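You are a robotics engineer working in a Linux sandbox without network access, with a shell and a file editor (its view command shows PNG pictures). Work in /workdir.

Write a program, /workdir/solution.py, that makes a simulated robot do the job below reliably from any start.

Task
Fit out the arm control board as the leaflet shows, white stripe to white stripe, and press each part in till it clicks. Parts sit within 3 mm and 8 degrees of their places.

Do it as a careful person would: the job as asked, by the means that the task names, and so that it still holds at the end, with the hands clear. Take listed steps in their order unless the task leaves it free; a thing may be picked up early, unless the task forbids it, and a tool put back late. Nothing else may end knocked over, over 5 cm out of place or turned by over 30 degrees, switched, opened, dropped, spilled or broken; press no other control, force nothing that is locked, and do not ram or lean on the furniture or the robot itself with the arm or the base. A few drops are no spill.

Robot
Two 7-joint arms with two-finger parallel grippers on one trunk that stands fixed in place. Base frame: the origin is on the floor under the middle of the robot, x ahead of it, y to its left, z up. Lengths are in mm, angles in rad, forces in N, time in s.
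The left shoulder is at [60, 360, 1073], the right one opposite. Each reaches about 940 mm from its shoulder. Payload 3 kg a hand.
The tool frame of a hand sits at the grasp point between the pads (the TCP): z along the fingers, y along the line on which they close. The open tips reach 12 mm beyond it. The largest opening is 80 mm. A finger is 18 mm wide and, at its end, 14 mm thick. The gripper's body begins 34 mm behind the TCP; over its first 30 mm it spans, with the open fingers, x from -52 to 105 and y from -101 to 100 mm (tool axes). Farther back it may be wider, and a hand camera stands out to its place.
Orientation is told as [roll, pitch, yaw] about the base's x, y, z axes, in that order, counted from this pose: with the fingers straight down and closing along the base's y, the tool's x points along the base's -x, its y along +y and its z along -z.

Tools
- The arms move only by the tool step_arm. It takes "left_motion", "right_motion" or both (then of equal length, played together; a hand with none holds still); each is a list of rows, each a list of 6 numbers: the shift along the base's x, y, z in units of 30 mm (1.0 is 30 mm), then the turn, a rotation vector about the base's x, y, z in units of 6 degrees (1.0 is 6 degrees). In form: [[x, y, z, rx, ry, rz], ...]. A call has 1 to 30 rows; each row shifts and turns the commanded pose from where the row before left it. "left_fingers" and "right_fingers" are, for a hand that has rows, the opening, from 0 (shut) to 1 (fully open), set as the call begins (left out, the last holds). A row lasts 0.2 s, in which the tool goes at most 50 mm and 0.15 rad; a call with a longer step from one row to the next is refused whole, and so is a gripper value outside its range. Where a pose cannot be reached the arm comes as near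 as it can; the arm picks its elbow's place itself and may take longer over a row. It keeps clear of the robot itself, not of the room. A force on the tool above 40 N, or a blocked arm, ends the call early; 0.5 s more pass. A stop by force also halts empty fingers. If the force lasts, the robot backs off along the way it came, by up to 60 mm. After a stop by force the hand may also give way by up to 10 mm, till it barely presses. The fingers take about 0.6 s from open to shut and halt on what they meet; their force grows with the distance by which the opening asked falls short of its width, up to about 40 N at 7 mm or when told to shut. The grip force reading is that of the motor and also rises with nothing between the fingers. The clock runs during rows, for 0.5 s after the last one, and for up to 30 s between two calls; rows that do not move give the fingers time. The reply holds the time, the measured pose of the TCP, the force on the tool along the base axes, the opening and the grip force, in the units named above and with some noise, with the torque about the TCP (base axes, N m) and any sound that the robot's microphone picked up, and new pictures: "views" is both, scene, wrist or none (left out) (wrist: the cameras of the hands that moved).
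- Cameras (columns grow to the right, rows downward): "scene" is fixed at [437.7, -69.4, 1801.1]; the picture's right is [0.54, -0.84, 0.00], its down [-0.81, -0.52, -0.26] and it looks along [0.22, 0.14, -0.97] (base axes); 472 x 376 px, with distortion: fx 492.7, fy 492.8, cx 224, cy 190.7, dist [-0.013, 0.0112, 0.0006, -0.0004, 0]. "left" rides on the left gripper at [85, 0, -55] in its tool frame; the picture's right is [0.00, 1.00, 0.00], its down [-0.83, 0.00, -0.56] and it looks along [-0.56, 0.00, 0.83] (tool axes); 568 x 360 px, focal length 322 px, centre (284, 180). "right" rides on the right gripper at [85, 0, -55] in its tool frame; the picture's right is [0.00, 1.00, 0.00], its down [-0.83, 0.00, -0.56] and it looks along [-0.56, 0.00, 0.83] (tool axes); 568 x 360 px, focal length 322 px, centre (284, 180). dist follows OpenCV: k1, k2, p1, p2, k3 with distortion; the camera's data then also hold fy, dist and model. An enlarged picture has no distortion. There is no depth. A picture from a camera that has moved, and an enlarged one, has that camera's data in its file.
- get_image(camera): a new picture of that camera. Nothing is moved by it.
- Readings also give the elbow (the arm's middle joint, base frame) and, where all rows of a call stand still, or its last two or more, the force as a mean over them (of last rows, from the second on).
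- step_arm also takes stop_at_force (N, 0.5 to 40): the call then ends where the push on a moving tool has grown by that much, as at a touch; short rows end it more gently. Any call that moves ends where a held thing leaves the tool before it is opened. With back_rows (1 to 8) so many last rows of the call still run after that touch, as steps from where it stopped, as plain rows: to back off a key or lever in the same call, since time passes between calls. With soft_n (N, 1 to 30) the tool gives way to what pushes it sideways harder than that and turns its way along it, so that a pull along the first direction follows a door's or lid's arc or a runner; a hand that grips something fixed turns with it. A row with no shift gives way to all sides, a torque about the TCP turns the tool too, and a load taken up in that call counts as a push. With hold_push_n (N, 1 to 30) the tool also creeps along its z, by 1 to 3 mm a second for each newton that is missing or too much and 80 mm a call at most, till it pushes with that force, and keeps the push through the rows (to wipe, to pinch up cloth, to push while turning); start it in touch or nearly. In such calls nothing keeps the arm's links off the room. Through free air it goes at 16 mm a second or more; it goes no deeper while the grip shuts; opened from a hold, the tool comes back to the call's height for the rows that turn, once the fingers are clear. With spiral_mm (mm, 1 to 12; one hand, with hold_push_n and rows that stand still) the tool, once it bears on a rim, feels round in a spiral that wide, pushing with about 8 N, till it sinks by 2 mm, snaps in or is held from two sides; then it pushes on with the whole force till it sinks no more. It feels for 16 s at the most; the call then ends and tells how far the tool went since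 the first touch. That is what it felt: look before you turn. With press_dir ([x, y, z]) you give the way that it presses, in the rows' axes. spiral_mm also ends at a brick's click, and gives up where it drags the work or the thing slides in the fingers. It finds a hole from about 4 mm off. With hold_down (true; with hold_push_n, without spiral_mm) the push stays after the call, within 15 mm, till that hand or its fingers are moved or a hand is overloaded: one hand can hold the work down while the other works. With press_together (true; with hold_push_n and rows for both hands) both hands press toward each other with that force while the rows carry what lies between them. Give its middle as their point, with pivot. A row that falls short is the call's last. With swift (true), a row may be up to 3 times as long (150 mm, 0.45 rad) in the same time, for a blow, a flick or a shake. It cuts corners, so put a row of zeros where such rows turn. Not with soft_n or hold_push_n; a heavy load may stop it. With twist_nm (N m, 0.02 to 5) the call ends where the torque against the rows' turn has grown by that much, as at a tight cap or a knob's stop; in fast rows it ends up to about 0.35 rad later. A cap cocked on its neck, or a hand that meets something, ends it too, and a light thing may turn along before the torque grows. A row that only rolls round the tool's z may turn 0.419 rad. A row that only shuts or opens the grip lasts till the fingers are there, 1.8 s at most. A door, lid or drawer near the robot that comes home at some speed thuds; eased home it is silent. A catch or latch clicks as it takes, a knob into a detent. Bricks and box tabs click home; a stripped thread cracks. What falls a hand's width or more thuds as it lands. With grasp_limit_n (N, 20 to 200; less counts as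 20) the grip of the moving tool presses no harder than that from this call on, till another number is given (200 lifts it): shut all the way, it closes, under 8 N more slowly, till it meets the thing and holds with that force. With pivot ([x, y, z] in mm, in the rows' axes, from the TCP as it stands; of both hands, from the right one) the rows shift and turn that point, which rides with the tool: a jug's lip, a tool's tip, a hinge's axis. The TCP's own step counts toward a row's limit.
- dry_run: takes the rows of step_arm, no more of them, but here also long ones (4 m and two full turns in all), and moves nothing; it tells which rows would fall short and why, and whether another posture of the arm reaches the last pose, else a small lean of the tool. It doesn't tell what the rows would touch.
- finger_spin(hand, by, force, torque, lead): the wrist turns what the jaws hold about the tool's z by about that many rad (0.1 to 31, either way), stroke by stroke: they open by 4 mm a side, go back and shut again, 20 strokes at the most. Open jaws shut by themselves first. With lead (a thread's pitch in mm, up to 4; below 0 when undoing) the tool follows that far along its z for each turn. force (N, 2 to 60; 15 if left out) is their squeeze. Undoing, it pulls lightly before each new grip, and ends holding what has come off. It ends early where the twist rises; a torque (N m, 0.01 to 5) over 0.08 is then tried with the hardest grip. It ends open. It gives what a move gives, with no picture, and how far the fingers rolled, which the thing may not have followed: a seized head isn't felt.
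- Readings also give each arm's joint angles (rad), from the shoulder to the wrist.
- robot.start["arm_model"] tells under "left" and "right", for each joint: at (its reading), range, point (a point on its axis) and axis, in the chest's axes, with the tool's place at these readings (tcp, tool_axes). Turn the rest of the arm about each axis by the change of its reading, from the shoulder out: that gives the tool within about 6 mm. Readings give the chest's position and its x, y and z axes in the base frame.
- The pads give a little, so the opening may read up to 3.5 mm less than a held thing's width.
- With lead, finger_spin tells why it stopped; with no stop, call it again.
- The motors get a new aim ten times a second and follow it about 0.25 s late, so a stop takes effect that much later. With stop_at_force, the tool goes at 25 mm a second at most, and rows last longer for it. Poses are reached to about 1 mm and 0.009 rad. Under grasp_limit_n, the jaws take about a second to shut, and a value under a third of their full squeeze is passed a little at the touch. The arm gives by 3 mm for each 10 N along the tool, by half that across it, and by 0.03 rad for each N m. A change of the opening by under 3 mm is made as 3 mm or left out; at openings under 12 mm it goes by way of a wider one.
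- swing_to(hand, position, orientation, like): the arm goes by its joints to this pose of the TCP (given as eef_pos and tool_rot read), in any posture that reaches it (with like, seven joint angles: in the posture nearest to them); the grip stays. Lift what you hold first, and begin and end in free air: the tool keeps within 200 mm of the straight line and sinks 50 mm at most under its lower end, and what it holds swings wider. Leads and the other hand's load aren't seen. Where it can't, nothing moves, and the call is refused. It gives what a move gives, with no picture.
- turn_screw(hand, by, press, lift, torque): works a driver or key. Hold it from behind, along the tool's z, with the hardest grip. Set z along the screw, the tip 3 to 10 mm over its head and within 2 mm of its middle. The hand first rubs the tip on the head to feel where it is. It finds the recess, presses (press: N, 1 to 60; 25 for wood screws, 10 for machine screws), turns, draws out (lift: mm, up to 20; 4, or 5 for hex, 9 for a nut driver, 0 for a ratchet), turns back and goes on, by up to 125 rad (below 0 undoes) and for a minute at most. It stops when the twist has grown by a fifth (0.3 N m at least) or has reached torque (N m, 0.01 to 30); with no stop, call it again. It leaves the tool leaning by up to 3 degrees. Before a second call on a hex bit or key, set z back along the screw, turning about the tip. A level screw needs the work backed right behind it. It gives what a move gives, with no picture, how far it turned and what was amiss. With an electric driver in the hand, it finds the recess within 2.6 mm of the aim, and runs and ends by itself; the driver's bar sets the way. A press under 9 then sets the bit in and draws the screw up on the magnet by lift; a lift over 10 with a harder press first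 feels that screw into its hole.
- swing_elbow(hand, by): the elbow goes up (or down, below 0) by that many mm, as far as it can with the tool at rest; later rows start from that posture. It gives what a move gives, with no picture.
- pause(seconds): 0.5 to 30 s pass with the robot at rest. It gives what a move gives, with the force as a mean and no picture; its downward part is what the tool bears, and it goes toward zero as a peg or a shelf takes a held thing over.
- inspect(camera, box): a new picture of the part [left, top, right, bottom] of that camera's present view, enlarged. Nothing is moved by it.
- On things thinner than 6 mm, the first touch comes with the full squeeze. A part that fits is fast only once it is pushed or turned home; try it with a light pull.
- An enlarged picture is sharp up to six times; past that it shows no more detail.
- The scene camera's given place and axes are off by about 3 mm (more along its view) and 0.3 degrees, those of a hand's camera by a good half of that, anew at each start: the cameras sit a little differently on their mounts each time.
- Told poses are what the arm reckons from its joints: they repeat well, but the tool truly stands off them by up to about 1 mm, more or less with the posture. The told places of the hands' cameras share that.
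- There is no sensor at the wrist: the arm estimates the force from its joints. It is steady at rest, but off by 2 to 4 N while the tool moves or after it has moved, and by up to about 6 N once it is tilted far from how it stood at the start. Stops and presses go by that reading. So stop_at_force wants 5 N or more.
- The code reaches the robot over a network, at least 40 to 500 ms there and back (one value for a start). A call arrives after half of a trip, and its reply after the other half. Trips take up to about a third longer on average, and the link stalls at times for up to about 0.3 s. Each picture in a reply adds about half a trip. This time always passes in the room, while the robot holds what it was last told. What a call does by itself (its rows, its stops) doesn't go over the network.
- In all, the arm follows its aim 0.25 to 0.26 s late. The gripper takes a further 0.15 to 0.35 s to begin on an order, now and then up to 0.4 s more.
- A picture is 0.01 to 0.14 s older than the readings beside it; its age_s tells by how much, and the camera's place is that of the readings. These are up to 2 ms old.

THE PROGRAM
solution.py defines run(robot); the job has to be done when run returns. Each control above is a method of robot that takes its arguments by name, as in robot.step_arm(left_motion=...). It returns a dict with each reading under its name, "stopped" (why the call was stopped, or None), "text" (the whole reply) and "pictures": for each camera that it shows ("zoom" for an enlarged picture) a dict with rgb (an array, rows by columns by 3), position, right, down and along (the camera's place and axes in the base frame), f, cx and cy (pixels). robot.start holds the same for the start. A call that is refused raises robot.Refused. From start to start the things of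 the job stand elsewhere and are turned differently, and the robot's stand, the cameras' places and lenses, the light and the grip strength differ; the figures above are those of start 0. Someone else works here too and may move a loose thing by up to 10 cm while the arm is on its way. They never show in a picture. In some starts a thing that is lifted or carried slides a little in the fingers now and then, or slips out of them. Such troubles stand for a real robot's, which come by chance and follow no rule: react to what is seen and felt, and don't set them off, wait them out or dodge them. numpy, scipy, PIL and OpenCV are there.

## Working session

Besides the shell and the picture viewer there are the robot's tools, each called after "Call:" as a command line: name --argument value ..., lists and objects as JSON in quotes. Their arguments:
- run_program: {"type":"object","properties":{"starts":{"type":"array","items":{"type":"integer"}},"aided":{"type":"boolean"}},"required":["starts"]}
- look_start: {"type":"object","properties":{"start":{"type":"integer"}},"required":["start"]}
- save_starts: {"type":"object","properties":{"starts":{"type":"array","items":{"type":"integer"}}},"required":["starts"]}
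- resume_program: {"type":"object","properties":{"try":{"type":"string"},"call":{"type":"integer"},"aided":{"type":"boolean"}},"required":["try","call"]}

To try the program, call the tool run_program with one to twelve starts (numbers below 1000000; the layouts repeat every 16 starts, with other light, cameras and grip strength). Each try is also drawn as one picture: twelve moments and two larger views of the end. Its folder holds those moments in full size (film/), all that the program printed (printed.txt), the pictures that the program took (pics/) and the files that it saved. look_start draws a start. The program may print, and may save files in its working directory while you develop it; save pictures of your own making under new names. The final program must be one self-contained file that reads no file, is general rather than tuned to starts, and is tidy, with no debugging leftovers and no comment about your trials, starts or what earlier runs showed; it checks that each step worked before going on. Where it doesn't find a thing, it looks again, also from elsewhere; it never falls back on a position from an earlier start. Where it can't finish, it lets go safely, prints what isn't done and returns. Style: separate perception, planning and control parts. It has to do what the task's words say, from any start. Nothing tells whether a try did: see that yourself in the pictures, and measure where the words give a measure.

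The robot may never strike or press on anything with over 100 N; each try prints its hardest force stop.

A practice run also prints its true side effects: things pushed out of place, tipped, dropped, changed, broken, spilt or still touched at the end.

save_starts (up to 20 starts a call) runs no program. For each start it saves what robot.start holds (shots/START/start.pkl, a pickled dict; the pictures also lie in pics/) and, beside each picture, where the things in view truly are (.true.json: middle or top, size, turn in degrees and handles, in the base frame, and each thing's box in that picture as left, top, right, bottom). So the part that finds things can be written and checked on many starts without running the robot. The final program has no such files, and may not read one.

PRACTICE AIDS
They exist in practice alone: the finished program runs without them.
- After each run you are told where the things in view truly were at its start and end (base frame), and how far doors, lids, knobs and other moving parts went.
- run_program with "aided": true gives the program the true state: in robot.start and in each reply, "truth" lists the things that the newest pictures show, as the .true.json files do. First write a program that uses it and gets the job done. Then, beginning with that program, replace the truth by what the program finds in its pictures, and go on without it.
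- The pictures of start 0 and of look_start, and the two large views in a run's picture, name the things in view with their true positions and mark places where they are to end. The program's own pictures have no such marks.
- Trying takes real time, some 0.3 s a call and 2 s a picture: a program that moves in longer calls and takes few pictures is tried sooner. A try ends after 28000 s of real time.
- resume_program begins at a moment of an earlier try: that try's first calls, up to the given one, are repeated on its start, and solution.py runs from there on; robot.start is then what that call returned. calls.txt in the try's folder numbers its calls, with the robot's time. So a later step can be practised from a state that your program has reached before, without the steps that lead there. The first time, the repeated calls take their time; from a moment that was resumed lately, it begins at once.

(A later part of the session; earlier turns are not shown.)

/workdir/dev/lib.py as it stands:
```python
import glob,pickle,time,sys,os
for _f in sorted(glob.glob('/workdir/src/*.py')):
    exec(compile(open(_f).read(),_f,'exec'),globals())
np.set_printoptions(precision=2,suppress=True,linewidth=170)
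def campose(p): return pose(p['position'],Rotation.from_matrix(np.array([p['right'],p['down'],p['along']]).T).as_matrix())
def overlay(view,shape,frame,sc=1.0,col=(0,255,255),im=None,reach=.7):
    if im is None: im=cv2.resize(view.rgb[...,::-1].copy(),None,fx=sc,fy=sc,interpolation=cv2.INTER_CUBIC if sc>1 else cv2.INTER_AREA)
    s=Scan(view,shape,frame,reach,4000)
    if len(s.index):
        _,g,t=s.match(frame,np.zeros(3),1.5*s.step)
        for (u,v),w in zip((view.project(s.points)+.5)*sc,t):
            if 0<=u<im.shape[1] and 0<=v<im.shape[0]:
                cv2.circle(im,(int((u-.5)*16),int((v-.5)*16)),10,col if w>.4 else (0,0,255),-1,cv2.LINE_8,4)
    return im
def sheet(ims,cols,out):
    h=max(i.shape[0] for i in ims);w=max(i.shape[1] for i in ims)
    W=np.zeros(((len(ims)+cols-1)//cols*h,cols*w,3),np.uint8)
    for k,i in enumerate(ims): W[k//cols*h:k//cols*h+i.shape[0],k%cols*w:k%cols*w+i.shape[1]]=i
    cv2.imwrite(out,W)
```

```bash
cd /workdir; cat src/25_kit.py src/27_hand.py src/37_find.py src/40_bench.py
```

```text
def pair(offset):
    return -offset, offset


def prong(colour, x, width, thickness, taper):
    return colour, block(around(x, width), thickness, (-PIN_LENGTH, 0), taper=taper)


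def motor_plug():
    solids = [(GREEN, block(22, 10, (0, 15), bevel=0.6)),
              prong(GREEN, -4.6, 9.2, 5, (0.8, 0.8, 1.5)), prong(GREEN, 6.7, 5, 5, (0.8, 0.8, 1.5))]
    for x in (np.arange(4) - 1.5) * 5.05:
        solids += [(MOSS, block(around(x, 3.5), (5, 5.05), (6, 10.5))), (SILVER, disc(x, 0, 1.95, (15, 15.15), 8))]
    return solids


def carrier(colour, width, length, row, pins):
    """A small circuit board on two rows of pins, with its white stripe."""
    solids = [(colour, block(width, length, (2.5, 4.1))),
              (WHITE, block(width - 0.2, (0.1 - length / 2, 4.1 - length / 2), (4.1, 4.2)))]
    for x in pair(row):
        solids.append((BLACK, block(around(x, 2.5), pins * 2.54, (0, 2.5))))
        solids += [(GOLD, block(around(x, 0.85), around(y, 0.85), (-PIN_LENGTH, 5)))
                   for y in (np.arange(pins) - (pins - 1) / 2) * 2.54]
    return solids


def driver(colour):
    fins = [(colour, block(around(x, 1.4), (-5, 9), (7, 16))) for x in (np.arange(5) - 2) * 2.9]
    return carrier(colour, 16, 23, 6.35, 8) + [(colour, block(13, (-5, 9), (4.1, 7)))] + fins


def relay():
    blades = [prong(SILVER, x, 1.3, 8, (0.35, 0.35, 1.5)) for x in pair(6)]
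    return [(NAVY, block(19, 15.4, (0, 16), bevel=0.6))] + blades


def fuse(colour):
    blades = [prong(SILVER, x, 5.1, 0.8, (0.25, 0.25, 1.5)) for x in pair(4.75)]
    return [(colour, block(18.9, 4.4, (0, 10.4), bevel=0.4)), (colour, block(19, 5.4, (10.4, 13), bevel=0.4))] + blades


def fan():
    solids = [(BLACK, block(86, 40, (22, 24.6), corner=2.6)), (BLACK, block(40, 40, (24.6, 34.7), corner=2.6))]
    for x in pair(40):
        solids += [(BLACK, block(around(x, 5.8), 19.8, (0, 22))), prong(BLACK, x, 3, 14, (0.65, 0.65, 1.5))]
    return solids + [(SILVER, disc(x, y, 2, (34.7, 35.1), 8)) for x in pair(16) for y in pair(16)]


def arming_plug():
    round_ = np.arange(6) * np.pi / 3
    wire = 4.9 + 1.8 * np.cos(round_)
    rings = [np.column_stack([wire * np.cos(a), 1.8 * np.sin(round_), 18 + wire * np.sin(a)])
             for a in np.linspace(-0.5, np.pi + 0.5, 8)]
    return [(YELLOW, block(20, 10.1, (0, 16.1), bevel=1.1)), prong(YELLOW, -4, 7.4, 6.1, (0.8, 0.8, 1.6)),
            prong(YELLOW, 5.8, 4.1, 4.1, (0.8, 0.8, 1.6))] + [(RED, np.vstack(two)) for two in zip(rings, rings[1:])]


@dataclass(eq=False)
class Kind:
    """A kind of part.  Its frame lies under its body: pins down, stripe toward -y, wide prong toward -x.

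    hull: boxes that enclose it.  grips: boxes that the pads may squeeze, each with the axes on which they may.
    """
    name: str
    solids: list
    colour: int
    hull: list
    grips: list
    keyed: bool = True

    @cached_property
    def shape(self):
        return Shape(self.solids)

    @cached_property
    def boxes(self):
        return Boxes.from_limits(self.hull)


def module(name, solids, colour, width, length, row, pins, top):
    board = (*pair(width / 2), *pair(length / 2), 2.5, 4.1)
    rows = [(*around(x, 2.5), *pair(pins * 1.27), 0, 2.5) for x in pair(row)]
    rows += [(*around(x, 1), *pair(pins * 1.27 - 0.8), -PIN_LENGTH, 0) for x in pair(row)]
    return Kind(name, solids, colour, [top, board] + rows, [(top, "xy"), (board, "xy")])


def canned(name, colour, width, length, row, pins, can):
    solids = carrier(colour, width, length, row, pins) + [(SILVER, block(13, can, (4.1, 10), bevel=0.4))]
    return module(name, solids, colour, width, length, row, pins, (-6.5, 6.5, *can, 4.1, 10))


def plain(name, solids, colour, body, others, keyed=True):
    return Kind(name, solids, colour, [body] + others, [(body, "xy")], keyed)


PIN_LENGTH = 6.0
HEAT_SINK = (-6.5, 6.5, -5, 9, 4.1, 16)
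FUSE_BODY, FUSE_BLADES = (-9.5, 9.5, -2.6, 2.6, 0, 13), [(-7.3, 7.3, -0.5, 0.5, -6, 0)]
FAN_BODY, FAN_PLATE = (-20, 20, -20, 20, 22, 35), (-43, 43, -20, 20, 22, 24.6)
FAN_LEGS = [(*around(x, 6), -10, 10, 0, 22) for x in pair(40)]

MOTOR_PLUG = plain("motor plug", motor_plug(), GREEN, (-11, 11, -5, 5, 0, 15), [(-9.2, 9.2, -2.5, 2.5, -6, 0)])
PURPLE_DRIVER = module("purple stepper driver", driver(PURPLE), PURPLE, 16, 23, 6.35, 8, HEAT_SINK)
RED_DRIVER = module("red stepper driver", driver(RED), RED, 16, 23, 6.35, 8, HEAT_SINK)
NETWORK = canned("network module", TEAL, 20, 30, 7.62, 8, (-1.1, 11.9))
PROCESSOR = canned("processor module", BLACK, 23, 42, 8.89, 14, (-7.1, 18.1))
RELAY = plain("relay", relay(), NAVY, (-9.5, 9.5, -7.7, 7.7, 0, 16), [(-6.7, 6.7, -4, 4, -6, 0)], keyed=False)
RED_FUSE = plain("10 A fuse", fuse(RED), RED, FUSE_BODY, FUSE_BLADES, keyed=False)
BLUE_FUSE = plain("15 A fuse", fuse(CYAN), CYAN, FUSE_BODY, FUSE_BLADES, keyed=False)
FAN = Kind("fan", fan(), BLACK,
           [FAN_BODY, FAN_PLATE] + FAN_LEGS + [(*around(x, 3), -7, 7, -6, 0) for x in pair(40)],
           [(FAN_BODY, "xyz")] + [(leg, "xy") for leg in FAN_LEGS], keyed=False)
ARMING_PLUG = plain("arming plug", arming_plug(), YELLOW, (-10, 10, -5, 5, 0, 16),
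                    [(-7.7, 7.9, -3, 3, -6, 0), (-6.7, 6.7, -1.8, 1.8, 16, 24.7)])
KINDS = (MOTOR_PLUG, PURPLE_DRIVER, RED_DRIVER, NETWORK, PROCESSOR, RELAY, RED_FUSE, BLUE_FUSE, FAN, ARMING_PLUG)

# The board's frame lies in the middle of its top face: x away from the robot, y to the left.
SOCKET_HEIGHT = 6.8
PLATE_TOP, FOAM_TOP, MAT_TOP, TABLE_TOP = -11.7, -6.0, -20.0, -22.0
AXIS_ROWS = (78, 38, -2, -42)
FOAM_PADS = [(-163, 110, 143.8, 260, MAT_TOP, FOAM_TOP), (-163, 110, -260, -143.8, MAT_TOP, FOAM_TOP),
             (-177.6, -141.8, -55.7, 55.7, MAT_TOP, FOAM_TOP)]
PAD_MIDDLE = 203.0
CIRCUIT_LIMITS = (-70, 70, -105, 105, -1.6, 0)
PLATE_LIMITS = (-85.3, 85.3, -121.2, 121.2, MAT_TOP, PLATE_TOP)
MAT_LIMITS = (-230, 135, -300, 300, TABLE_TOP - 30, MAT_TOP)
TABLE_LIMITS = (-250, 450, -900, 900, TABLE_TOP - 120, TABLE_TOP)


def sockets():
    """Colour and limits of each socket."""
    rows = [(GREEN, 54, y, 9, 22.6) for y in AXIS_ROWS]
    rows += [(BLACK, 14, y + side, 24.2, 5.3) for y in AXIS_ROWS for side in pair(6.35)]
    rows += [(BLACK, -40, 78 + side, 39.5, 5.3) for side in pair(8.89)]
    rows += [(BLACK, -44, 33 + side, 24.2, 5.3) for side in pair(7.62)]
    rows += [(BLACK, -44, y + side, 12, 5.2) for y in (-12, -52) for side in pair(6)]
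    rows += [(WHITE, 14, y, 18, 7) for y in (58, -22)] + [(WHITE, x, -84, 5.2, 18.7) for x in (20, -12)]
    rows += [(YELLOW, 54, -80, 10.2, 11.4), (YELLOW, 54, -89.8, 8.2, 8.2)]
    return [(colour, (*around(x, depth), *around(y, width), 0, SOCKET_HEIGHT)) for colour, x, y, depth, width in rows]


def board_solids():
    stripes = [(-2.5, y, 18) for y in AXIS_ROWS] + [(-63.8, 78, 23), (-61.8, 33, 20)]
    solids = [slab(LACQUER, CIRCUIT_LIMITS), slab(STEEL, PLATE_LIMITS)]
    solids += [(WHITE, block(around(x, 4), around(y, width), (0, 0.1))) for x, y, width in stripes]
    for colour, limits in sockets():
        solids.append(slab(colour, limits))
        if colour in (BLACK, WHITE):
            solids.append(slab(HOLLOW, np.add(limits, (0.75, -0.75, 0.75, -0.75, SOCKET_HEIGHT - 0.1, 0.02))))
    return solids


def slab(colour, limits):
    return colour, block(*np.reshape(limits, (3, 2)))


BOARD = Shape(board_solids(), spacing=1.5)
PADS = Shape([slab(FOAM, limits) for limits in FOAM_PADS], spacing=4)
STUD = PRINT, disc(114, -280, 7, (MAT_TOP, MAT_TOP + 2))
GROUND = Shape([slab(MAT, MAT_LIMITS), slab(TABLE, TABLE_LIMITS), STUD], spacing=100)

# The leaflet's frame lies in the middle of its lower edge, z up its slope.
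# Its dark drawings are given as (y, z, width, height).
LEAFLET_LEAN = 30.0
LEAFLET_LIMITS = (0, 150, -212, 212, 0, 308)
LEAFLET = Shape([slab(PRINT, (0, 3, *LEAFLET_LIMITS[2:]))], spacing=100)
DRAWINGS = ((152, 231, 74, 50), (100, 55, 92, 62), (-102, 48, 96, 67))


@dataclass(eq=False)
class Seat:
    kind: Kind
    x: float
    y: float

    def poses(self, board):
        """The poses in which the part sits rightly."""
        return board @ pose((self.x, self.y, SOCKET_HEIGHT), turn("z", [-90] if self.kind.keyed else [-90, 90]))

    def __str__(self):
        return f"{self.kind.name} at ({self.x}, {self.y}) on the board"


# The leaflet's steps, in their order.
STEPS = (
    [Seat(MOTOR_PLUG, 54, y) for y in AXIS_ROWS],
    [Seat(kind, 14, y) for kind, y in zip((PURPLE_DRIVER, PURPLE_DRIVER, RED_DRIVER, PURPLE_DRIVER), AXIS_ROWS)],
    [Seat(PROCESSOR, -40, 78), Seat(NETWORK, -44, 33)],
    [Seat(RELAY, -44, -12), Seat(RELAY, -44, -52)],
    [Seat(RED_FUSE, 20, -84), Seat(BLUE_FUSE, -12, -84)],
    [Seat(FAN, 14, 18)],
    [Seat(ARMING_PLUG, 54, -84)],
)

# The hand, in its tool frame.
TIP, PAD_BACK, PAD_HALF, WIDEST = 12.0, -5.7, 8.8, 80.0
DOWNWARD = np.diag([-1.0, 1.0, -1.0])
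FINGER = np.array([(-6.6, 6.6, 0, 14.3, 10, TIP), (-PAD_HALF, PAD_HALF, 0, 14.3, PAD_BACK, 10),
                   (-10, 10, 8, 21.5, -15, PAD_BACK), (-11.2, 11.2, 12.5, 29, -37, -15)])
PALM = np.array([(-23, 23, -103, 103, -100, -36), (-53, -26, -17, 17, -87, -47), (74, 112, -14, 14, -86, -48),
                 (23, 80, -5, 5, -104, -64), (-48, 48, -48, 48, -215, -100), (-50, 10, -90, 90, -150, -105)], float)


def hand_limits(opening, travel=0.0):
    """Limits of the boxes of hands, the fingers' first; these also fill the travel over which each one closes."""
    opening, travel = np.broadcast_arrays(np.asarray(opening, float), travel)
    fingers = np.broadcast_to(FINGER, opening.shape + FINGER.shape).copy()
    fingers[..., 2] += (opening / 2 - travel)[..., None]
    fingers[..., 3] += (opening / 2)[..., None]
    mirrored = fingers * (1, 1, -1, -1, 1, 1)
    both = np.stack([fingers, mirrored], -2).reshape(opening.shape + (8, 6))
    return np.concatenate([both, np.broadcast_to(PALM, opening.shape + PALM.shape)], -2)


def hand_boxes(opening, travel=0.0):
    return Boxes.from_limits(hand_limits(opening, travel))


def finger_solids(opening):
    """Both fingers; each solid is given by its rings of (half width, inner face, outer face, z)."""
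    tip = ((8.8, 9.2), (7.25, 10.75), (5.4, 11.8))
    finger = ((BLACK, [(x, 0, 9.43, z) for x, z in ((8.77, -5.64), *tip)]),
              (WHITE, [(x, 9.43, 14.27, z) for x, z in ((8.85, -6), *tip)]),
              (WHITE, [(8.85, 8.1, 14.27, -6), (11.1, 17.6, 29.1, -24)]))
    return [(colour, np.array([(x, side * (opening / 2 + y), z) for half, *faces, z in rings
                               for x in pair(half) for y in faces]))
            for colour, rings in finger for side in (-1, 1)]


@cache
def finger_shape(opening):
    return Shape(finger_solids(opening))


@cache
def hand_shape(opening):
    """The hand, to tell what it hides."""
    rest = [slab(OTHER, limits) for limits in hand_limits(opening)[6:]]
    return Shape(finger_solids(opening) + rest, spacing=50)


def find_board(view):
    """Rough pose of the circuit board, as the green oblong in a view from above; None if there is none."""
    step = 3.0
    x, y = np.meshgrid(np.arange(350, 900, step), np.arange(-330, 330, step), indexing="ij")
    ticks = np.arange(-52, 53) * step
    best = (0.45, None)
    for height, yaw in itertools.product(range(700, 821, 20), range(-20, 21, 4)):
        points = np.stack([x, y, np.full(x.shape, height)], -1)
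        tint = tint_of(view.sample(points, step))
        green = ((tint[..., 0] < -0.09) & (tint[..., 1] < -0.03) & view.shows(points)).astype(np.float32)
        along, across = np.abs(np.stack(np.meshgrid(ticks, ticks, indexing="ij"), -1) @ turn("z", yaw)[:2, :2]).T
        inside, rim = (along.T < 70) & (across.T < 105), (along.T < 85) & (across.T < 120)
        kernel = inside / inside.sum() - (rim & ~inside) / (rim & ~inside).sum()
        score = cv2.filter2D(green, -1, kernel.astype(np.float32), borderType=cv2.BORDER_CONSTANT)
        if score.max() > best[0]:
            best = score.max(), pose(points.reshape(-1, 3)[score.argmax()], turn("z", yaw))
    return best[1]


def find_leaflet(view, board):
    """Pose of the leaflet behind the board, by its dark drawings; None if they are not seen."""
    step = 5.0
    y, z = np.meshgrid(np.arange(-400, 401, step), np.arange(0, 300, step))
    cells = np.stack([0 * y, y, z], -1)
    card = np.abs(y[0]) <= 205
    dark = sum((np.abs(y - a) < w / 2) & (np.abs(z - b) < h / 2) for a, b, w, h in DRAWINGS)[:, card].astype(np.float32)
    best = (0.33, None)
    for x, yaw in itertools.product(np.arange(110, 290, 4.0), np.arange(-24, 25, 2.0)):
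        frame = board @ pose((x, 0, TABLE_TOP), turn("z", yaw) @ turn("y", LEAFLET_LEAN))
        points = apply(frame, cells)
        grey = view.sample(points, step).max(2)
        score = cv2.matchTemplate(-grey, dark, cv2.TM_CCOEFF_NORMED)[0]
        if score.max() > best[0]:
            best = score.max(), frame @ pose((0, y[0, score.argmax()] + 205, 0))
    return best[1]


@dataclass
class Bench:
    """What is known of the work place."""
    board: np.ndarray = None
    leaflet: np.ndarray = None
    loose: list = field(default_factory=list)
    fitted: list = field(default_factory=list)
    blemishes: list = field(default_factory=list)

    def fixtures(self):
        if self.board is None:
            return Boxes.from_limits([(250, 1500, -900, 900, 0, 850), (680, 1500, -900, 900, 0, 1020)])
        neighbours = [(x, 450, side * y, side * 900, MAT_TOP, top)
                      for side in (-1, 1) for x, y, top in ((-250, 425, 60), (220, 460, 260))]
        limits = [TABLE_LIMITS, MAT_LIMITS, PLATE_LIMITS, np.add(CIRCUIT_LIMITS, (0, 0, 0, 0, PLATE_TOP, 0.5)),
                  (430, 900, -900, 900, -100, 900), *FOAM_PADS, *neighbours, *(limits for _, limits in sockets())]
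        if self.leaflet is None:
            frame = self.board @ pose((130, 0, TABLE_TOP), turn("y", LEAFLET_LEAN))
            leaflet = Boxes.from_limits([np.multiply(LEAFLET_LIMITS, (1, 1, 1.8, 1.8, 1, 1))]).placed(frame)
        else:
            leaflet = Boxes.from_limits([np.add(LEAFLET_LIMITS, (-4, 0, -6, 6, 0, 6))]).placed(self.leaflet)
        return Boxes.join([Boxes.from_limits(limits).placed(self.board), leaflet])

    def parts(self, without=()):
        return [part for part in self.loose + self.fitted if part not in without]

    def obstacles(self, without=()):
        return Boxes.join([self.fixtures()] + [part.boxes for part in self.parts(without)])

    def screens(self):
        """The fixed things that stand up from the table."""
        known = ((BOARD, self.board), (PADS, self.board), (LEAFLET, self.leaflet))
        return [body for body in known if body[1] is not None]

    def ground(self):
        return [] if self.board is None else [(GROUND, self.board)]

    def bodies(self, without=()):
        return [part.body for part in self.parts(without)]

    def lies_free(self, part):
        """Whether a part lies along the middle of a foam pad, with no other near it."""
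        place = apply(inverse(self.board), part.middle)
        alone = all(gaps(part.boxes, other.boxes, 30).min() > 25 for other in self.loose if other is not part)
        return alone and abs(abs(place[1]) - PAD_MIDDLE) < 20 and -140 < place[0] < 80

    def missing(self):
        """The kinds of which fewer parts are known than the board takes."""
        known = [part.kind for part in self.parts()]
        needed = [seat.kind for step in STEPS for seat in step]
        return [kind for kind in KINDS if known.count(kind) < needed.count(kind)]

    def unfinished(self):
        """The kinds of which not all parts are fitted."""
        return replace(self, loose=[]).missing()
```

```bash
cd /workdir; cat dev/brief.py dev/seg.sh dev/ck.py; cat dev/tail.py | head -120; for r in runs/024*; do echo $r $(grep -c short $r/log.txt) $(grep -c "no route" $r/log.txt) $(grep -c swing $r/log.txt) $(grep -c "blocked" $r/log.txt); done
```

```text
import sys,re,glob
for pat in sys.argv[1:]:
  for d in sorted(glob.glob('/workdir/runs/'+pat+'*')):
    L=open(d+'/log.txt').read().splitlines(); print('==',d.split('/')[-1]); row=''; last=None
    for l in L:
        n=re.match(r'\[(\d+) ',l); b=re.sub(r'^\[\d+ \d+s\] *','',l); n=n[1] if n else ''
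        if b.startswith('PICK'): m=re.match(r'PICK (\w)\w+ (.*?) \[.*cost (\S+) (aside)? *area (\d+)',b); row+=f" {n}:pick{m[1].upper()}({m[2][:6]},{float(m[3]):.1f}{',aside' if m[4] else ''})"
        elif b.startswith('PASS'): row+=f' pass{float(b.split()[2]):.1f}'
        elif b.startswith('PUT'): row+=' down'
        elif b.startswith('INSERT'): row+=' ins'+b.split()[1][0].upper(); last=None
        elif b.startswith('push'): v=re.findall(r'-?\d+\.?\d*',b); row+=f' {float(v[5]):.0f}'
        elif b.startswith('seated'): print(row,'seated' if ' 0deg' in b or ' 1deg' in b or ' 2deg' in b else b[:130]); row=''
        elif b.startswith('>>'):
            if b!='>> None | heard: snap': row+=f' [{n} {b[3:120]}]'
        elif b.startswith('examine') or b.startswith('confirm'):
            m=re.search(r'sup (\S+) like (\S+).*moved \[(.*?)\] (\d+)deg',b); v=[float(x) for x in m[3].split()]; dist=sum(x*x for x in v)**.5
            if dist>2.5 or int(m[4])>6 or float(m[1])<.45: row+=f' <{n} {b[:4]} sup{m[1]} like{m[2]} d{dist:.1f} {m[4]}deg>'
        elif b.startswith(('gone',)): row+=f' <{n} {b}>'
        elif not n or b.startswith('END'): print(row,'!!',l[:200]); row=''
awk -v a=$2 -v b=$3 '{n=$1; gsub(/\[/,"",n)} n+0>=a && n+0<=b || (n+0==0 && p){print; p=1; next} {p=0}' /workdir/runs/$1/log.txt | cut -c1-${4:-200}
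from lib import *
OFFLINE=True
exec(compile(open('/workdir/dev/tail.py').read(),'tail','exec'),globals())
class _F:
    class Refused(Exception): pass
    start=None
def job_at(run,n):
    fs=sorted(glob.glob(f'/workdir/runs/{run}/ck/[0-9]*.pkl'),key=lambda f:int(f.split('/')[-1][:-4]))
    f=[f for f in fs if int(f.split('/')[-1][:-4])<=n][-1]
    return restore(f,_F())
SEATS=sum(STEPS,[])


# ---- development wrapper ----
import time as _time, pickle as _pickle, os as _os, io as _io, traceback as _tb, re as _re
np.set_printoptions(precision=1, suppress=True, linewidth=200)
_S = dict(n=0, t0=_time.time(), truth=None, shown=0, tt=0.0, calltime=0.0)
import builtins as _b, resource as _res
_LOG = open('log.txt', 'a') if not globals().get('OFFLINE') else __import__('sys').stdout
def say(*a):
    _b.print(f"[{_S['n']} {_time.time()-_S['t0']:.0f}s]", *(f'{x:.2f}' if isinstance(x, (float, np.floating)) else x for x in a), flush=True, file=_LOG)
def print(*a, **k):
    _b.print(*a, **k)
    if _LOG is not __import__('sys').stdout: _b.print(*a, file=_LOG, flush=True)
def _final(job):
    try:
        b = job.bench.board[:3, 3]; arm = job.scout.aim(b, ABOVE, 260, ABOVE[:, 2] // 1)
        v = arm.picture(b, 235); x, y = np.meshgrid(np.arange(80, -80, -.4), np.arange(115, -115, -.4), indexing='ij')
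        cv2.imwrite('dbg/final.jpg', cv2.remap(v.rgb[..., ::-1], v.project(apply(job.bench.board, np.stack([x, y, 0 * x + 12], -1))).astype(np.float32), None, cv2.INTER_CUBIC))
        _pickle.dump((job.bench.board, _S['truth']), open('dbg/final.pkl', 'wb'))
    except Exception as e: say('no final', e)
def _truth_off(part):
    T = [t for t in _S['truth'] or [] if max(t['size']) < 100]
    if not T: return ''
    t = min(T, key=lambda t: np.linalg.norm(t['centre'] - part.middle))
    return f"| true {t['name'][:8]} {part.middle - t['centre']} tilt {np.degrees(np.arccos(part.pose[2,2].clip(-1,1))):.0f}/{t.get('tilt')}"
def show(tag, part, views, point, before=None):
    _S['shown'] += 1; ims = []
    for v in views:
        im = v.rgb[..., ::-1].copy()
        if part is not None:
            s = Scan(v, part.kind.shape, part.pose, .7, 4000)
            if len(s.index):
                t = s.match(part.pose, np.zeros(3), 1.5 * s.step)[2]
                for (u, w), q in zip(v.project(s.points), t):
                    if 0 <= u < im.shape[1] and 0 <= w < im.shape[0]: cv2.circle(im, (int(u*16), int(w*16)), 10, (0,255,255) if q > .4 else (0,0,255), -1, cv2.LINE_8, 4)
        ims.append(im)
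    _os.makedirs('dbg', exist_ok=True); cv2.imwrite(f"dbg/{_S['n']:04d}_{tag}.jpg", np.hstack(ims), [cv2.IMWRITE_JPEG_QUALITY, 85])
    if part is None: return say(tag, 'none at', point)
    d = '' if before is None else f'moved {part.middle - before.middle} {difference(part.pose, before.pose)[1]:.0f}deg'
    say(tag, len(views), part.kind.name[:10], part.middle, f'sc {part.score:.0f} sup {part.support:.2f} like {part.likeness:.2f} riv {part.rival:.2f}', d, _truth_off(part))
_NAMED = {**{'k%d' % i: k for i, k in enumerate(KINDS)}, **{'s%d' % i: s for i, s in enumerate(sum(STEPS, []))}, 'BOARD': BOARD, 'PADS': PADS, 'GROUND': GROUND, 'LEAFLET': LEAFLET}
_SAVED = {}
class _P(_pickle.Pickler):
    def persistent_id(s, o):
        for n, x in _NAMED.items():
            if o is x: return n
        if isinstance(o, _Robot): return 'robot'
        if isinstance(o, View):
            if id(o) not in _SAVED:
                name = _os.path.abspath(f'ck/v{len(_SAVED)}.pkl'); _SAVED[id(o)] = (name, o)
                _pickle.dump(dict(rgb=cv2.imencode('.png', o.rgb)[1], f=o.focal, cx=o.centre[0]+.5, cy=o.centre[1]+.5, camera=o.camera, gains=o.gains, screens=[(next((n for n, x in _NAMED.items() if sh is x or sh is getattr(x, 'shape', None)), None), fr) for sh, fr in o.screens], ground=[fr for _, fr in o.ground]), open(name, 'wb'))
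            return 'view:' + _SAVED[id(o)][0]
        if isinstance(o, type) and globals().get(o.__name__) is o: return 'cls:' + o.__name__
class _U(_pickle.Unpickler):
    def persistent_load(s, n):
        if n == 'robot': return _S.get('robot')
        if n.startswith('cls:'): return globals()[n[4:]]
        if n.startswith('view:'):
            d = _pickle.load(open(n[5:], 'rb')); d['rgb'] = cv2.imdecode(d['rgb'], 1)
            return View(d, d['camera'], d['gains'], [(getattr(_NAMED[k], 'shape', _NAMED[k]), fr) for k, fr in d['screens'] if k], [(GROUND, fr) for fr in d['ground']])
        return _NAMED[n]
def _plain(o, skip=()): return {k: v for k, v in vars(o).items() if k not in skip}
def checkpoint(job):
    _os.makedirs('ck', exist_ok=True)
    pp = lambda p: p and dict(vars(p))
    st = dict(board=job.bench.board, leaflet=job.bench.leaflet, loose=[pp(p) for p in job.bench.loose], fitted=[pp(p) for p in job.bench.fitted],
              arms=[dict(_plain(a, ('robot', 'bench', 'other', 'chain', 'held', 'lens', 'reading')), held=pp(a.held)) for a in job.arms],
              reading={k: v for k, v in job.arms[0].reading.items() if k != 'pictures'}, job=_plain(job, ('bench', 'arms', 'scout', 'handler')), start=_S['start'], n=_S['n'])
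    with open(f"ck/{_S['n']}.pkl", 'wb') as f: _P(f).dump(st)
def restore(path, robot):
    st = _U(open(path, 'rb')).load(); robot.start = _S['start'] = st['start']; job = Job(robot); b = job.bench
    b.board, b.leaflet, b.loose, b.fitted = st['board'], st['leaflet'], [Part(**p) for p in st['loose']], [Part(**p) for p in st['fitted']]
    for a, d in zip(job.arms, st['arms']): d.pop('rest', 0); vars(a).update(d); a.held = d['held'] and Part(**d['held']); a.reading = st['reading']
    vars(job).update(st['job']); _S['n'] = 0; say('restored', path)
    return job
class _Robot:
    def __init__(s, r): s.r = r; s.start = r.start; s.Refused = r.Refused
    def __getattr__(s, n):
        def f(**k):
            t = _time.time(); r = getattr(s.r, n)(**k); _S['n'] += 1; _S['calltime'] += _time.time() - t
            if r.get('truth'): _S['truth'] = r['truth']
            odd = [l for l in r['text'].split('\n') if l and ('out of reach' in l or not _re.match(r'(time_s|left|right|chest|truth)', l))] if n == 'step_arm' else []
            odd = [o for o in odd if not o.startswith('stops so far')]
            if n == 'dry_run' and 'short' in r['text']: say('  dry', r['text'][:5], r['text'].split('(', 1)[-1][:110])
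            if r['stopped'] or odd: say('  >>', r['stopped'] and r['stopped'].split('; the commanded')[0], '|', ' / '.join(o for o in odd if o != r['stopped'])[:300])
            return r
        return f
_run = run
def run(robot):
    robot = _S['robot'] = _Robot(robot); _S['t0'] = _time.time()
    if 'arm_model' in robot.start:
        _S['start'] = dict(robot.start, pictures={k: dict(p, rgb=np.zeros(p['rgb'].shape[:2] + (0,))) for k, p in robot.start['pictures'].items()})
    try:
        if RESUME:
            job = restore(RESUME, robot); job.scout.prepare = lambda: None; sv = job.scout.survey
            job.scout.survey = lambda *a, **k: None if k.get('rounds') == 2 and not a else sv(*a, **k)
            try: job.work()
            except Trouble as t: print('Stopped', t)
            job.finish()
        else: _run(robot)
    except SystemExit: pass
    except Exception: print(_tb.format_exc())
    say('END calltime', _S['calltime'], 'cpu', _time.process_time(), 'MB', _res.getrusage(0).ru_maxrss // 1024)
runs/024_start41 30 3 10 0
runs/024_start42 19 2 10 0
runs/024_start43 1 1 13 0
runs/024_start44 7 1 12 0
runs/024_start45 2 0 10 0
runs/024_start46 57 6 6 0
runs/024_start47 7 0 18 0
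runs/024_start48 0 0 7 0
runs/024_start49 0 0 7 0
runs/024_start51 3 1 6 0
runs/024_start53 1 1 7 0
runs/024_start54 4 1 10 0
```

```bash
cd /workdir; for r in runs/024*; do echo "== $r"; grep -E "short|no route|dry |swing|>> [^N]|: " $r/log.txt | grep -v "dry " | cut -c1-170 | awk 'NR<=26'; done | head -150
```

```text
== runs/024_start41
[135 196s] no route left [ 368.3 -296.3  865.9] [ 312.6 -308.6  826.4] [ 0.9  0.8  0.3  1.6 -1.1  0.9 -1.2]
[145 207s] no route left [ 520.1  699.4 1010.3] [ 312.6 -308.6  826.4] [-0.2  0.1 -0.5  2.1  0.1  0.9 -0.7]
[181 285s] swing left [ 0.2  0.2 -0.8  2.1  0.2  1.  -0.8] [ 519.8  700.5 1010.2]
[230 361s]   >> None | heard: snap
[275 429s] swing left [-1.4  0.2  0.8  2.1 -0.2  1.  -0.5] [ 519.9  700.1 1009.9]
[279 435s]   >> None | heard: snap
[315 495s] swing left [-1.4  0.2  0.8  2.1 -0.2  1.  -0.5] [ 520.1  700.2 1010.5]
[339 533s]   >> None | heard: snap
[345 545s] swing right [ 0.2  0.2 -0.9  2.1  0.2  1.  -0.8] [ 520.  -699.6 1010.6]
[422 655s]   >> None | heard: snap
[456 706s] swing left [-1.7  0.3  1.2  2.1 -0.4  1.  -0.4] [ 519.3  699.9 1009.7]
[476 740s]   >> None | heard: snap
[525 813s]   >> None | heard: snap
[556 866s] swing left [ 0.3  0.2 -1.   2.1  0.2  1.  -0.8] [ 520.8  700.7 1009.1]
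[580 902s]   >> None | heard: snap
[606 947s] swing right [ 0.4  0.3 -1.1  2.   0.3  1.  -0.9] [ 519.9 -700.8 1009.2]
[634 984s] swing left [-1.7  0.3  1.2  2.  -0.4  1.  -0.4] [ 520.5  700.6 1011.7]
[659 1021s]   >> None | heard: snap
[702 1092s]   >> None | heard: snap
[740 1143s]   >> None | heard: snap
[793 1239s]   >> None | heard: snap
[830 1302s] no route right [ 518.7 -700.3 1009.5] [446.4 -96.3 821.2] [-0.6  0.1 -0.   2.1  0.   0.9 -0.6]
[849 1327s]   >> None | heard: snap
[923 1585s]   >> None | heard: snap
[999 1717s]   >> stopped in row 14 (right hand): the held thing left the tool | 
[999 1717s] short right 1.60 0.31 [ 0.9  0.8  0.   1.6 -0.3  0.9 -0.4] [476.6 141.6 801.6]
== runs/024_start42
[123 178s] no route left [368.8 -99.5 867.3] [ 266.3 -131.8  850.1] [0.4 0.6 0.5 1.9 0.2 1.1 0.7]
[133 187s] no route left [ 521.   698.8 1009. ] [ 266.3 -131.8  850.1] [-0.4  0.1 -0.2  2.1  0.   1.  -0.7]
[245 359s]   >> None | heard: snap
[251 370s] swing right [-0.   0.2 -0.6  2.1  0.1  1.  -0.7] [ 519.3 -701.  1010.2]
[281 410s] swing left [-1.7  0.3  1.1  2.  -0.3  1.  -0.4] [ 520.2  701.2 1010.1]
[305 444s]   >> None | heard: snap
[338 500s] swing left [-1.7  0.3  1.1  2.1 -0.3  1.  -0.4] [ 520.3  700.5 1009.9]
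[357 528s]   >> None | heard: snap
[410 605s]   >> None | heard: snap
[467 685s]   >> None | heard: snap
[520 756s]   >> None | heard: snap
[578 840s]   >> None | heard: snap
[635 916s] swing left [-1.7  0.3  1.1  2.  -0.3  1.  -0.4] [ 519.1  700.8 1009.7]
[659 954s]   >> None | heard: snap
[693 999s]   >> None | heard: snap
[728 1058s]   >> None | heard: snap
[734 1076s] swing right [ 0.2  0.2 -0.8  2.1  0.2  1.  -0.8] [ 519.8 -699.2 1010.3]
[760 1111s] swing left [-1.8  0.4  1.2  2.  -0.4  1.  -0.4] [ 520.1  700.4 1009.8]
[763 1116s]   >> stopped in row 16 (right hand): the held thing left the tool | 
[763 1116s] short right 0.47 0.23 [ 0.6  0.6  0.2  1.9 -0.2  0.6 -0.7] [500.8  75.  826.9]
relay at (-44, -12) on the board: the arm was stopped on its way
relay at (-44, -12) on the board: the relay slipped from the fingers
[783 1153s] swing right [-0.   0.2 -0.6  2.1  0.1  0.9 -0.7] [ 520.7 -700.4 1009.7]
[797 1168s]   >> stopped in row 7 (left hand): the force on the tool changed by as much as was asked | 
[797 1168s] short left 12.99 0.16 [ 0.4  0.7  0.5  2.  -0.6  0.6 -1.3] [ 427.3 -119.1  783.1]
[856 1264s]   >> None | heard: snap
== runs/024_start43
[191 274s] swing left [-1.3  0.2  0.7  2.1 -0.1  1.  -0.5] [ 520.2  699.7 1010.4]
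[215 305s]   >> None | heard: snap
[221 316s] swing right [-0.1  0.2 -0.6  2.1  0.1  0.9 -0.7] [ 519.3 -700.8 1009.5]
[230 325s]   >> stopped in row 1 (left hand): the force on the tool passed its limit at 40 N (the readings are from after the stop) | 
[230 325s] short left 1.69 0.24 [ 0.2  0.6  0.3  2.3 -0.5  0.3  0.9] [477.   66.1 754.5]
motor plug at (54, 38) on the board: the fingers did not close on the part
[264 370s] swing left [-1.5  0.2  0.9  2.1 -0.2  1.  -0.5] [ 519.2  701.  1009.5]
[285 395s]   >> None | heard: snap
[291 406s] swing right [-0.1  0.2 -0.6  2.1  0.1  1.  -0.7] [ 520.6 -700.9 1009.8]
[344 473s]   >> None | heard: snap
[374 519s] swing right [ 0.1  0.2 -0.8  2.1  0.2  1.  -0.8] [ 520.1 -700.2 1010.9]
[428 596s]   >> None | heard: snap
[458 646s] swing left [-1.8  0.4  1.3  2.  -0.5  1.  -0.3] [ 519.6  700.8 1008.5]
[483 680s]   >> None | heard: snap
[489 691s] swing right [-0.1  0.2 -0.5  2.1  0.1  0.9 -0.7] [ 519.5 -700.6 1009.7]
[518 727s] no route left [ 520.4  700.1 1010.6] [554.7 -47.6 859.9] [-1.2  0.2  0.5  2.1 -0.1  1.  -0.6]
[535 747s]   >> None | heard: snap
[591 822s]   >> None | heard: snap
[597 832s] swing right [ 0.1  0.2 -0.7  2.1  0.1  1.  -0.7] [ 519.7 -700.3 1011.3]
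[624 862s] swing left [-1.5  0.2  0.9  2.1 -0.2  1.  -0.5] [ 518.7  700.9 1008.9]
[644 889s]   >> None | heard: snap
[684 942s]   >> None | heard: snap
[726 994s]   >> None | heard: snap
[778 1072s]   >> None | heard: snap
[811 1123s] swing right [-1.4  0.2  0.8  2.1 -0.2  1.  -0.5] [ 518.6 -699.4 1009.2]
[830 1148s]   >> None | heard: snap
== runs/024_start44
[196 297s]   >> None | heard: snap
[230 350s] swing left [-1.7  0.3  1.2  2.1 -0.3  1.  -0.4] [ 520.4  699.5 1009.6]
[252 381s]   >> None | heard: snap
[258 392s] swing right [ 0.4  0.3 -1.   2.1  0.3  1.  -0.8] [ 518.3 -699.4 1010. ]
[307 454s]   >> None | heard: snap
[313 466s] swing right [ 0.1  0.2 -0.8  2.1  0.2  1.  -0.8] [ 519.9 -699.8 1010.4]
[382 574s]   >> None | heard: snap
[412 620s] swing left [-1.6  0.2  1.   2.1 -0.2  1.  -0.5] [ 520.4  700.2 1010.2]
[434 657s]   >> None | heard: snap
[467 706s] swing left [-1.7  0.3  1.1  2.1 -0.3  1.  -0.4] [ 519.6  700.8 1009.4]
[491 740s]   >> None | heard: snap
[497 756s] swing right [ 0.2  0.2 -0.8  2.1  0.2  1.  -0.8] [ 520.3 -699.4 1009.9]
[545 821s]   >> None | heard: snap
[579 862s] swing left [-1.7  0.3  1.1  2.  -0.3  1.  -0.4] [ 520.6  700.  1010. ]
[598 894s]   >> None | heard: snap
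[641 953s]   >> None | heard: snap
[679 999s]   >> None | heard: snap
[740 1095s]   >> None | heard: snap
[774 1143s] swing right [-1.4  0.2  0.8  2.1 -0.2  1.  -0.5] [ 519.4 -698.1 1011.6]
[792 1170s] no route right [416.7  52.6 856.1] [ 520. -700. 1010.] [-1.  -1.1  2.2  2.  -0.6  1.1 -0.4]
[794 1175s]   >> None | right hand out of reach, approached as far as the arm can: row 15 (row 15: the arm would meet the other arm; short by 9.0 mm and 0.0 rad)
[794 1175s] short right 58.30 0.27 [-0.8 -0.8  2.   2.1 -0.7  1.2 -0.6] [ 392.7   70.6 1001.7]
[795 1176s] swing right [-0.8 -0.8  2.   2.1 -0.7  1.2 -0.6] [ 392.9   70.6 1001.6]
[798 1183s]   >> None | heard: snap
[833 1229s] swing right [-1.7  0.3  1.1  2.  -0.3  1.  -0.4] [ 519.3 -700.3 1008.8]
[856 1258s]   >> None | heard: snap
== runs/024_start45
[204 350s]   >> None | heard: snap
[259 424s]   >> None | heard: snap
[313 516s]   >> None | heard: snap
[319 527s] swing right [ 0.3  0.2 -1.   2.1  0.2  1.  -0.8] [ 518.2 -699.8 1010.3]
[374 608s]   >> None | heard: snap
[428 699s]   >> None | heard: snap
[434 710s] swing right [ 0.2  0.2 -0.8  2.1  0.2  1.  -0.8] [ 520.6 -700.9 1010.6]
[486 776s]   >> None | heard: snap
[522 827s]   >> None | heard: snap
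[541 851s]   >> stopped in row 12 (left hand): the force on the tool changed by as much as was asked | 
[541 851s] short left 3.20 0.56 [ 0.1  0.6  0.2  2.1 -0.8  0.8 -0.6] [581.3 232.4 774.5]
[593 926s]   >> None | heard: snap
[599 939s] swing right [-0.   0.2 -0.7  2.1  0.1  0.9 -0.7] [ 520.  -699.7 1010. ]
[635 982s]   >> None | heard: snap
[674 1039s]   >> None | heard: snap
[726 1141s]   >> None | heard: snap
[738 1165s]   >> stopped in row 2 (left hand): the force on the tool passed its limit at 40 N (the readings are from after the stop) | 
[738 1165s] short left 2.11 0.64 [ 0.6  0.5 -0.   2.3  0.1  0.3 -0.8] [501.6  77.2 769.9]
relay at (-44, -52) on the board: the fingers did not close on the part
[748 1186s] swing left [ 0.2  0.2 -0.9  2.1  0.2  1.  -0.8] [ 519.5  700.  1009.5]
relay at (-44, -52) on the board: the fingers did not close on the part
[828 1317s] swing left [-1.3  0.2  0.7  2.1 -0.1  1.  -0.5] [ 519.1  699.6 1009.4]
[832 1322s]   >> None | heard: snap
[838 1331s] swing right [-0.1  0.2 -0.6  2.1  0.1  0.9 -0.7] [ 519.4 -700.5 1009.4]
[890 1526s]   >> None | heard: snap
[942 1599s]   >> None | heard: snap
== runs/024_start46
[178 321s] swing left [-1.6  0.3  1.   2.1 -0.3  1.  -0.4] [ 521.1  700.9 1009.8]
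[194 348s]   >> None | heard: snap
[251 437s]   >> None | heard: snap
motor plug at (54, -2) on the board: the fingers did not close on the part
[300 519s] swing right [ 0.1  0.2 -0.7  2.   0.2  1.  -0.7] [ 521.  -701.2 1010.1]
[324 559s]   >> None | heard: snap
[402 676s]   >> None | heard: snap
[438 731s] swing left [-1.7  0.3  1.1  2.1 -0.3  1.  -0.4] [ 519.1  700.  1009.1]
[456 759s] swing left [-2.6 -0.4  1.9  2.   0.4  1.  -0.9] [ 520.4  700.  1009.8]
[460 766s]   >> None | heard: snap
[494 817s] swing right [-0.   0.2 -0.6  2.1  0.1  0.9 -0.7] [ 519.8 -700.  1009.6]
[515 849s]   >> None | heard: snap
[684 1057s] no route left [686.8  17.8 861.7] [ 378.8 -295.6  983.8] [ 0.2  0.8  0.4  1.6 -0.2  0.8 -1. ]
[695 1070s] no route left [ 521.   700.3 1011.2] [ 378.8 -295.6  983.8] [-0.5  0.1 -0.2  2.1  0.   1.  -0.7]
```

```bash
cd /workdir; sh dev/seg.sh 024_start43 216 262 220; echo; sh dev/seg.sh 024_start45 727 800 220
```

```text
[216 307s]    eased [ 0.  -0.1 -0.2] [ 1.9  3.8 -0.2]
[219 309s] seated 1 motor plug [748.1  12.3 773.2] sc 624 sup 0.76 like 0.68 riv 0.00 moved [-0.  0.  0.] 0deg | true motor pl [-0.9 -0.7  0.2] tilt 0/0
[219 312s] PICK left motor plug [485.4  65.1 747.5] cost 2.22  area 34.33 lean 0.62
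[221 316s] swing right [-0.1  0.2 -0.6  2.1  0.1  0.9 -0.7] [ 519.3 -700.8 1009.5]
[222 317s] swung [-0.7  0.1  0.1  2.1 -0.   0.9 -0.6] [ 520.3 -700.  1010.1]
[226 321s] confirm 1 motor plug [485.2  65.5 747.3] sc 1842 sup 0.73 like 0.84 riv 0.00 moved [-0.2  0.4 -0.2] 0deg | true motor pl [0.2 0.5 0.3] tilt 89/90
[229 324s] approach left 0.79 [ 0.3 -0.9  2. ] [0.  0.5 1.  1.5 2. ]
[230 325s]   >> stopped in row 1 (left hand): the force on the tool passed its limit at 40 N (the readings are from after the stop) | 
[230 325s] short left 1.69 0.24 [ 0.2  0.6  0.3  2.3 -0.5  0.3  0.9] [477.   66.1 754.5]
[230 325s] closed 25.70 width 22.00 [-1.3 -0.7  1.3]
[238 333s] inspect 2 motor plug [485.2  65.3 748.6] sc 4019 sup 0.77 like 0.84 riv 0.81  | true motor pl [-0.8  0.3  1.6] tilt 90/90
motor plug at (54, 38) on the board: the fingers did not close on the part
[238 336s] PICK left motor plug [485.2  65.3 748.6] cost 2.63  area 21.57 lean 15.48
[241 341s] confirm 1 motor plug [485.4  65.8 748.1] sc 1661 sup 0.72 like 0.81 riv 0.00 moved [ 0.2  0.5 -0.5] 1deg | true motor pl [-0.6  0.8  1.1] tilt 90/90
[247 346s] approach left 0.17 [-1.3 -0.8  1.2] [0.  0.5 1.  1.5 2. ]
[248 347s] closed 20.90 width 22.00 [-1.4 -0.8  1.2]
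[250 349s] examine 1 motor plug [485.   66.7 795.4] sc 1203 sup 0.72 like 0.66 riv 0.00 moved [0.2 0.5 0.4] 1deg | true motor pl [-1.   0.7  0.4] tilt 89/90
[250 350s] PASS left 1.06 [584.1 -19.7 871.8]
[257 360s] examine 2 motor plug [585.6 -26.1 873.3] sc 1817 sup 0.71 like 0.77 riv 0.00 moved [-0.1 -2.4  0. ] 1deg | true motor pl [-0.4 -1.1 -0.7] tilt 62/62
[257 360s] takes 415 [0.6] [103.] planned 0.65 96.03
[260 364s] take left 0.61 closed 9.10 width 10.00 [0.4 0.  0.3] [-1.3 -1.1  0.7]
[262 367s] INSERT right motor plug at (54, 38) on the board

[727 1143s]    eased [ 0.4  0.1 -0.3] [-1.1 -2.  -0.4]
[730 1146s] seated 1 relay [651.8  22.8 774.8] sc 1098 sup 0.70 like 0.56 riv 0.00 moved [0.3 0.4 0.4] 1deg | true plug-in  [ 0.8 -0.2  0.8] tilt 0/0
[730 1158s] PICK left relay [502.2  74.7 750.4] cost 4.21  area 8.64 lean 0.81
[734 1161s] confirm 1 relay [502.   74.4 750.7] sc 1818 sup 0.78 like 0.94 riv 0.00 moved [-0.2 -0.3  0.4] 1deg | true plug-in  [ 0.  -0.6  0.7] tilt 90/90
[737 1164s] approach left 0.36 [-0.7 -1.6 -2.3] [0.  0.5 1.  1.5 2. ]
[738 1165s]   >> stopped in row 2 (left hand): the force on the tool passed its limit at 40 N (the readings are from after the stop) | 
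[738 1165s] short left 2.11 0.64 [ 0.6  0.5 -0.   2.3  0.1  0.3 -0.8] [501.6  77.2 769.9]
[738 1165s] closed 0.00 width 19.00 [-2.1  0.8  1. ]
[746 1173s] inspect 2 relay [504.7  73.6 750.5] sc 3108 sup 0.73 like 0.87 riv 0.86  | true plug-in  [ 0.7 -1.4  0.5] tilt 90/90
relay at (-44, -52) on the board: the fingers did not close on the part
[746 1182s] PICK right relay [504.7  73.6 750.5] cost 4.23  area 8.64 lean 0.38
[748 1186s] swing left [ 0.2  0.2 -0.9  2.1  0.2  1.  -0.8] [ 519.5  700.  1009.5]
[749 1187s] swung [-0.7  0.1  0.   2.1 -0.   0.9 -0.6] [ 519.9  700.1 1009.9]
[753 1190s] confirm 1 relay [504.2  74.9 750.4] sc 1713 sup 0.69 like 0.86 riv 0.00 moved [-0.5  1.3 -0.1] 0deg | true plug-in  [ 0.2 -0.1  0.4] tilt 90/90
[757 1194s] approach left 0.68 [-1.4  0.1 -0.9] [0.  0.5 1.  1.5 2. ]
[758 1195s] closed 0.00 width 19.00 [-1.4  0.4 -0.7]
[766 1201s] inspect 2 relay [503.1  75.2 750. ] sc 3427 sup 0.78 like 0.96 riv 0.88  | true plug-in  [-0.9  0.2  0. ] tilt 90/90
relay at (-44, -52) on the board: the fingers did not close on the part
[766 1214s] PICK left relay [503.1  75.2 750. ] cost 1.96 aside area 30.00 lean 0.00
[772 1222s] confirm 1 relay [503.3  74.2 750.1] sc 1315 sup 0.64 like 0.72 riv 0.00 moved [ 0.2 -1.   0.1] 0deg | true plug-in  [-0.7 -0.8  0.1] tilt 90/90
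[774 1225s] approach left 0.96 [-0.1 -0.9 -0.6] [0.1 0.6 1.  1.5 2. ]
[775 1225s] closed 25.80 width 26.62 [ 1.1 -0.3 -2.4]
[777 1230s] examine 1 relay [503.1  72.  797.1] sc 254 sup 0.50 like 0.46 riv 0.00 moved [-0.7 -2.   0.2] 1deg | true plug-in  [-0.9 -1.   1.1] tilt 90/90
[777 1230s] PUT DOWN left
[788 1243s] inspect 2 relay [ 581.3 -168.8  763.8] sc 2417 sup 0.65 like 0.68 riv 0.90  | true plug-in  [-0.7 -0.8 -0.2] tilt 90/90
[788 1255s] PICK left relay [ 581.3 -168.8  763.8] cost 2.30  area 37.95 lean 14.82
[792 1260s] confirm 1 relay [ 581.4 -168.1  763.9] sc 1199 sup 0.61 like 0.77 riv 0.00 moved [0.1 0.7 0.1] 0deg | true plug-in  [-0.6 -0.1 -0.1] tilt 90/90
[796 1264s] approach left 0.82 [-0.4  0.7 -1.7] [0.  0.5 1.  1.5 2. ]
[797 1265s] closed 18.00 width 19.00 [-0.4  0.7 -1.8]
[799 1268s] examine 1 relay [ 581.8 -168.3  810.7] sc 1501 sup 0.68 like 0.77 riv 0.00 moved [ 0.1 -0.4  0.3] 1deg | true plug-in  [-0.2 -0.3  0.7] tilt 90/90
[799 1270s] PASS left 1.14 [585.5  10.4 872.6]
```

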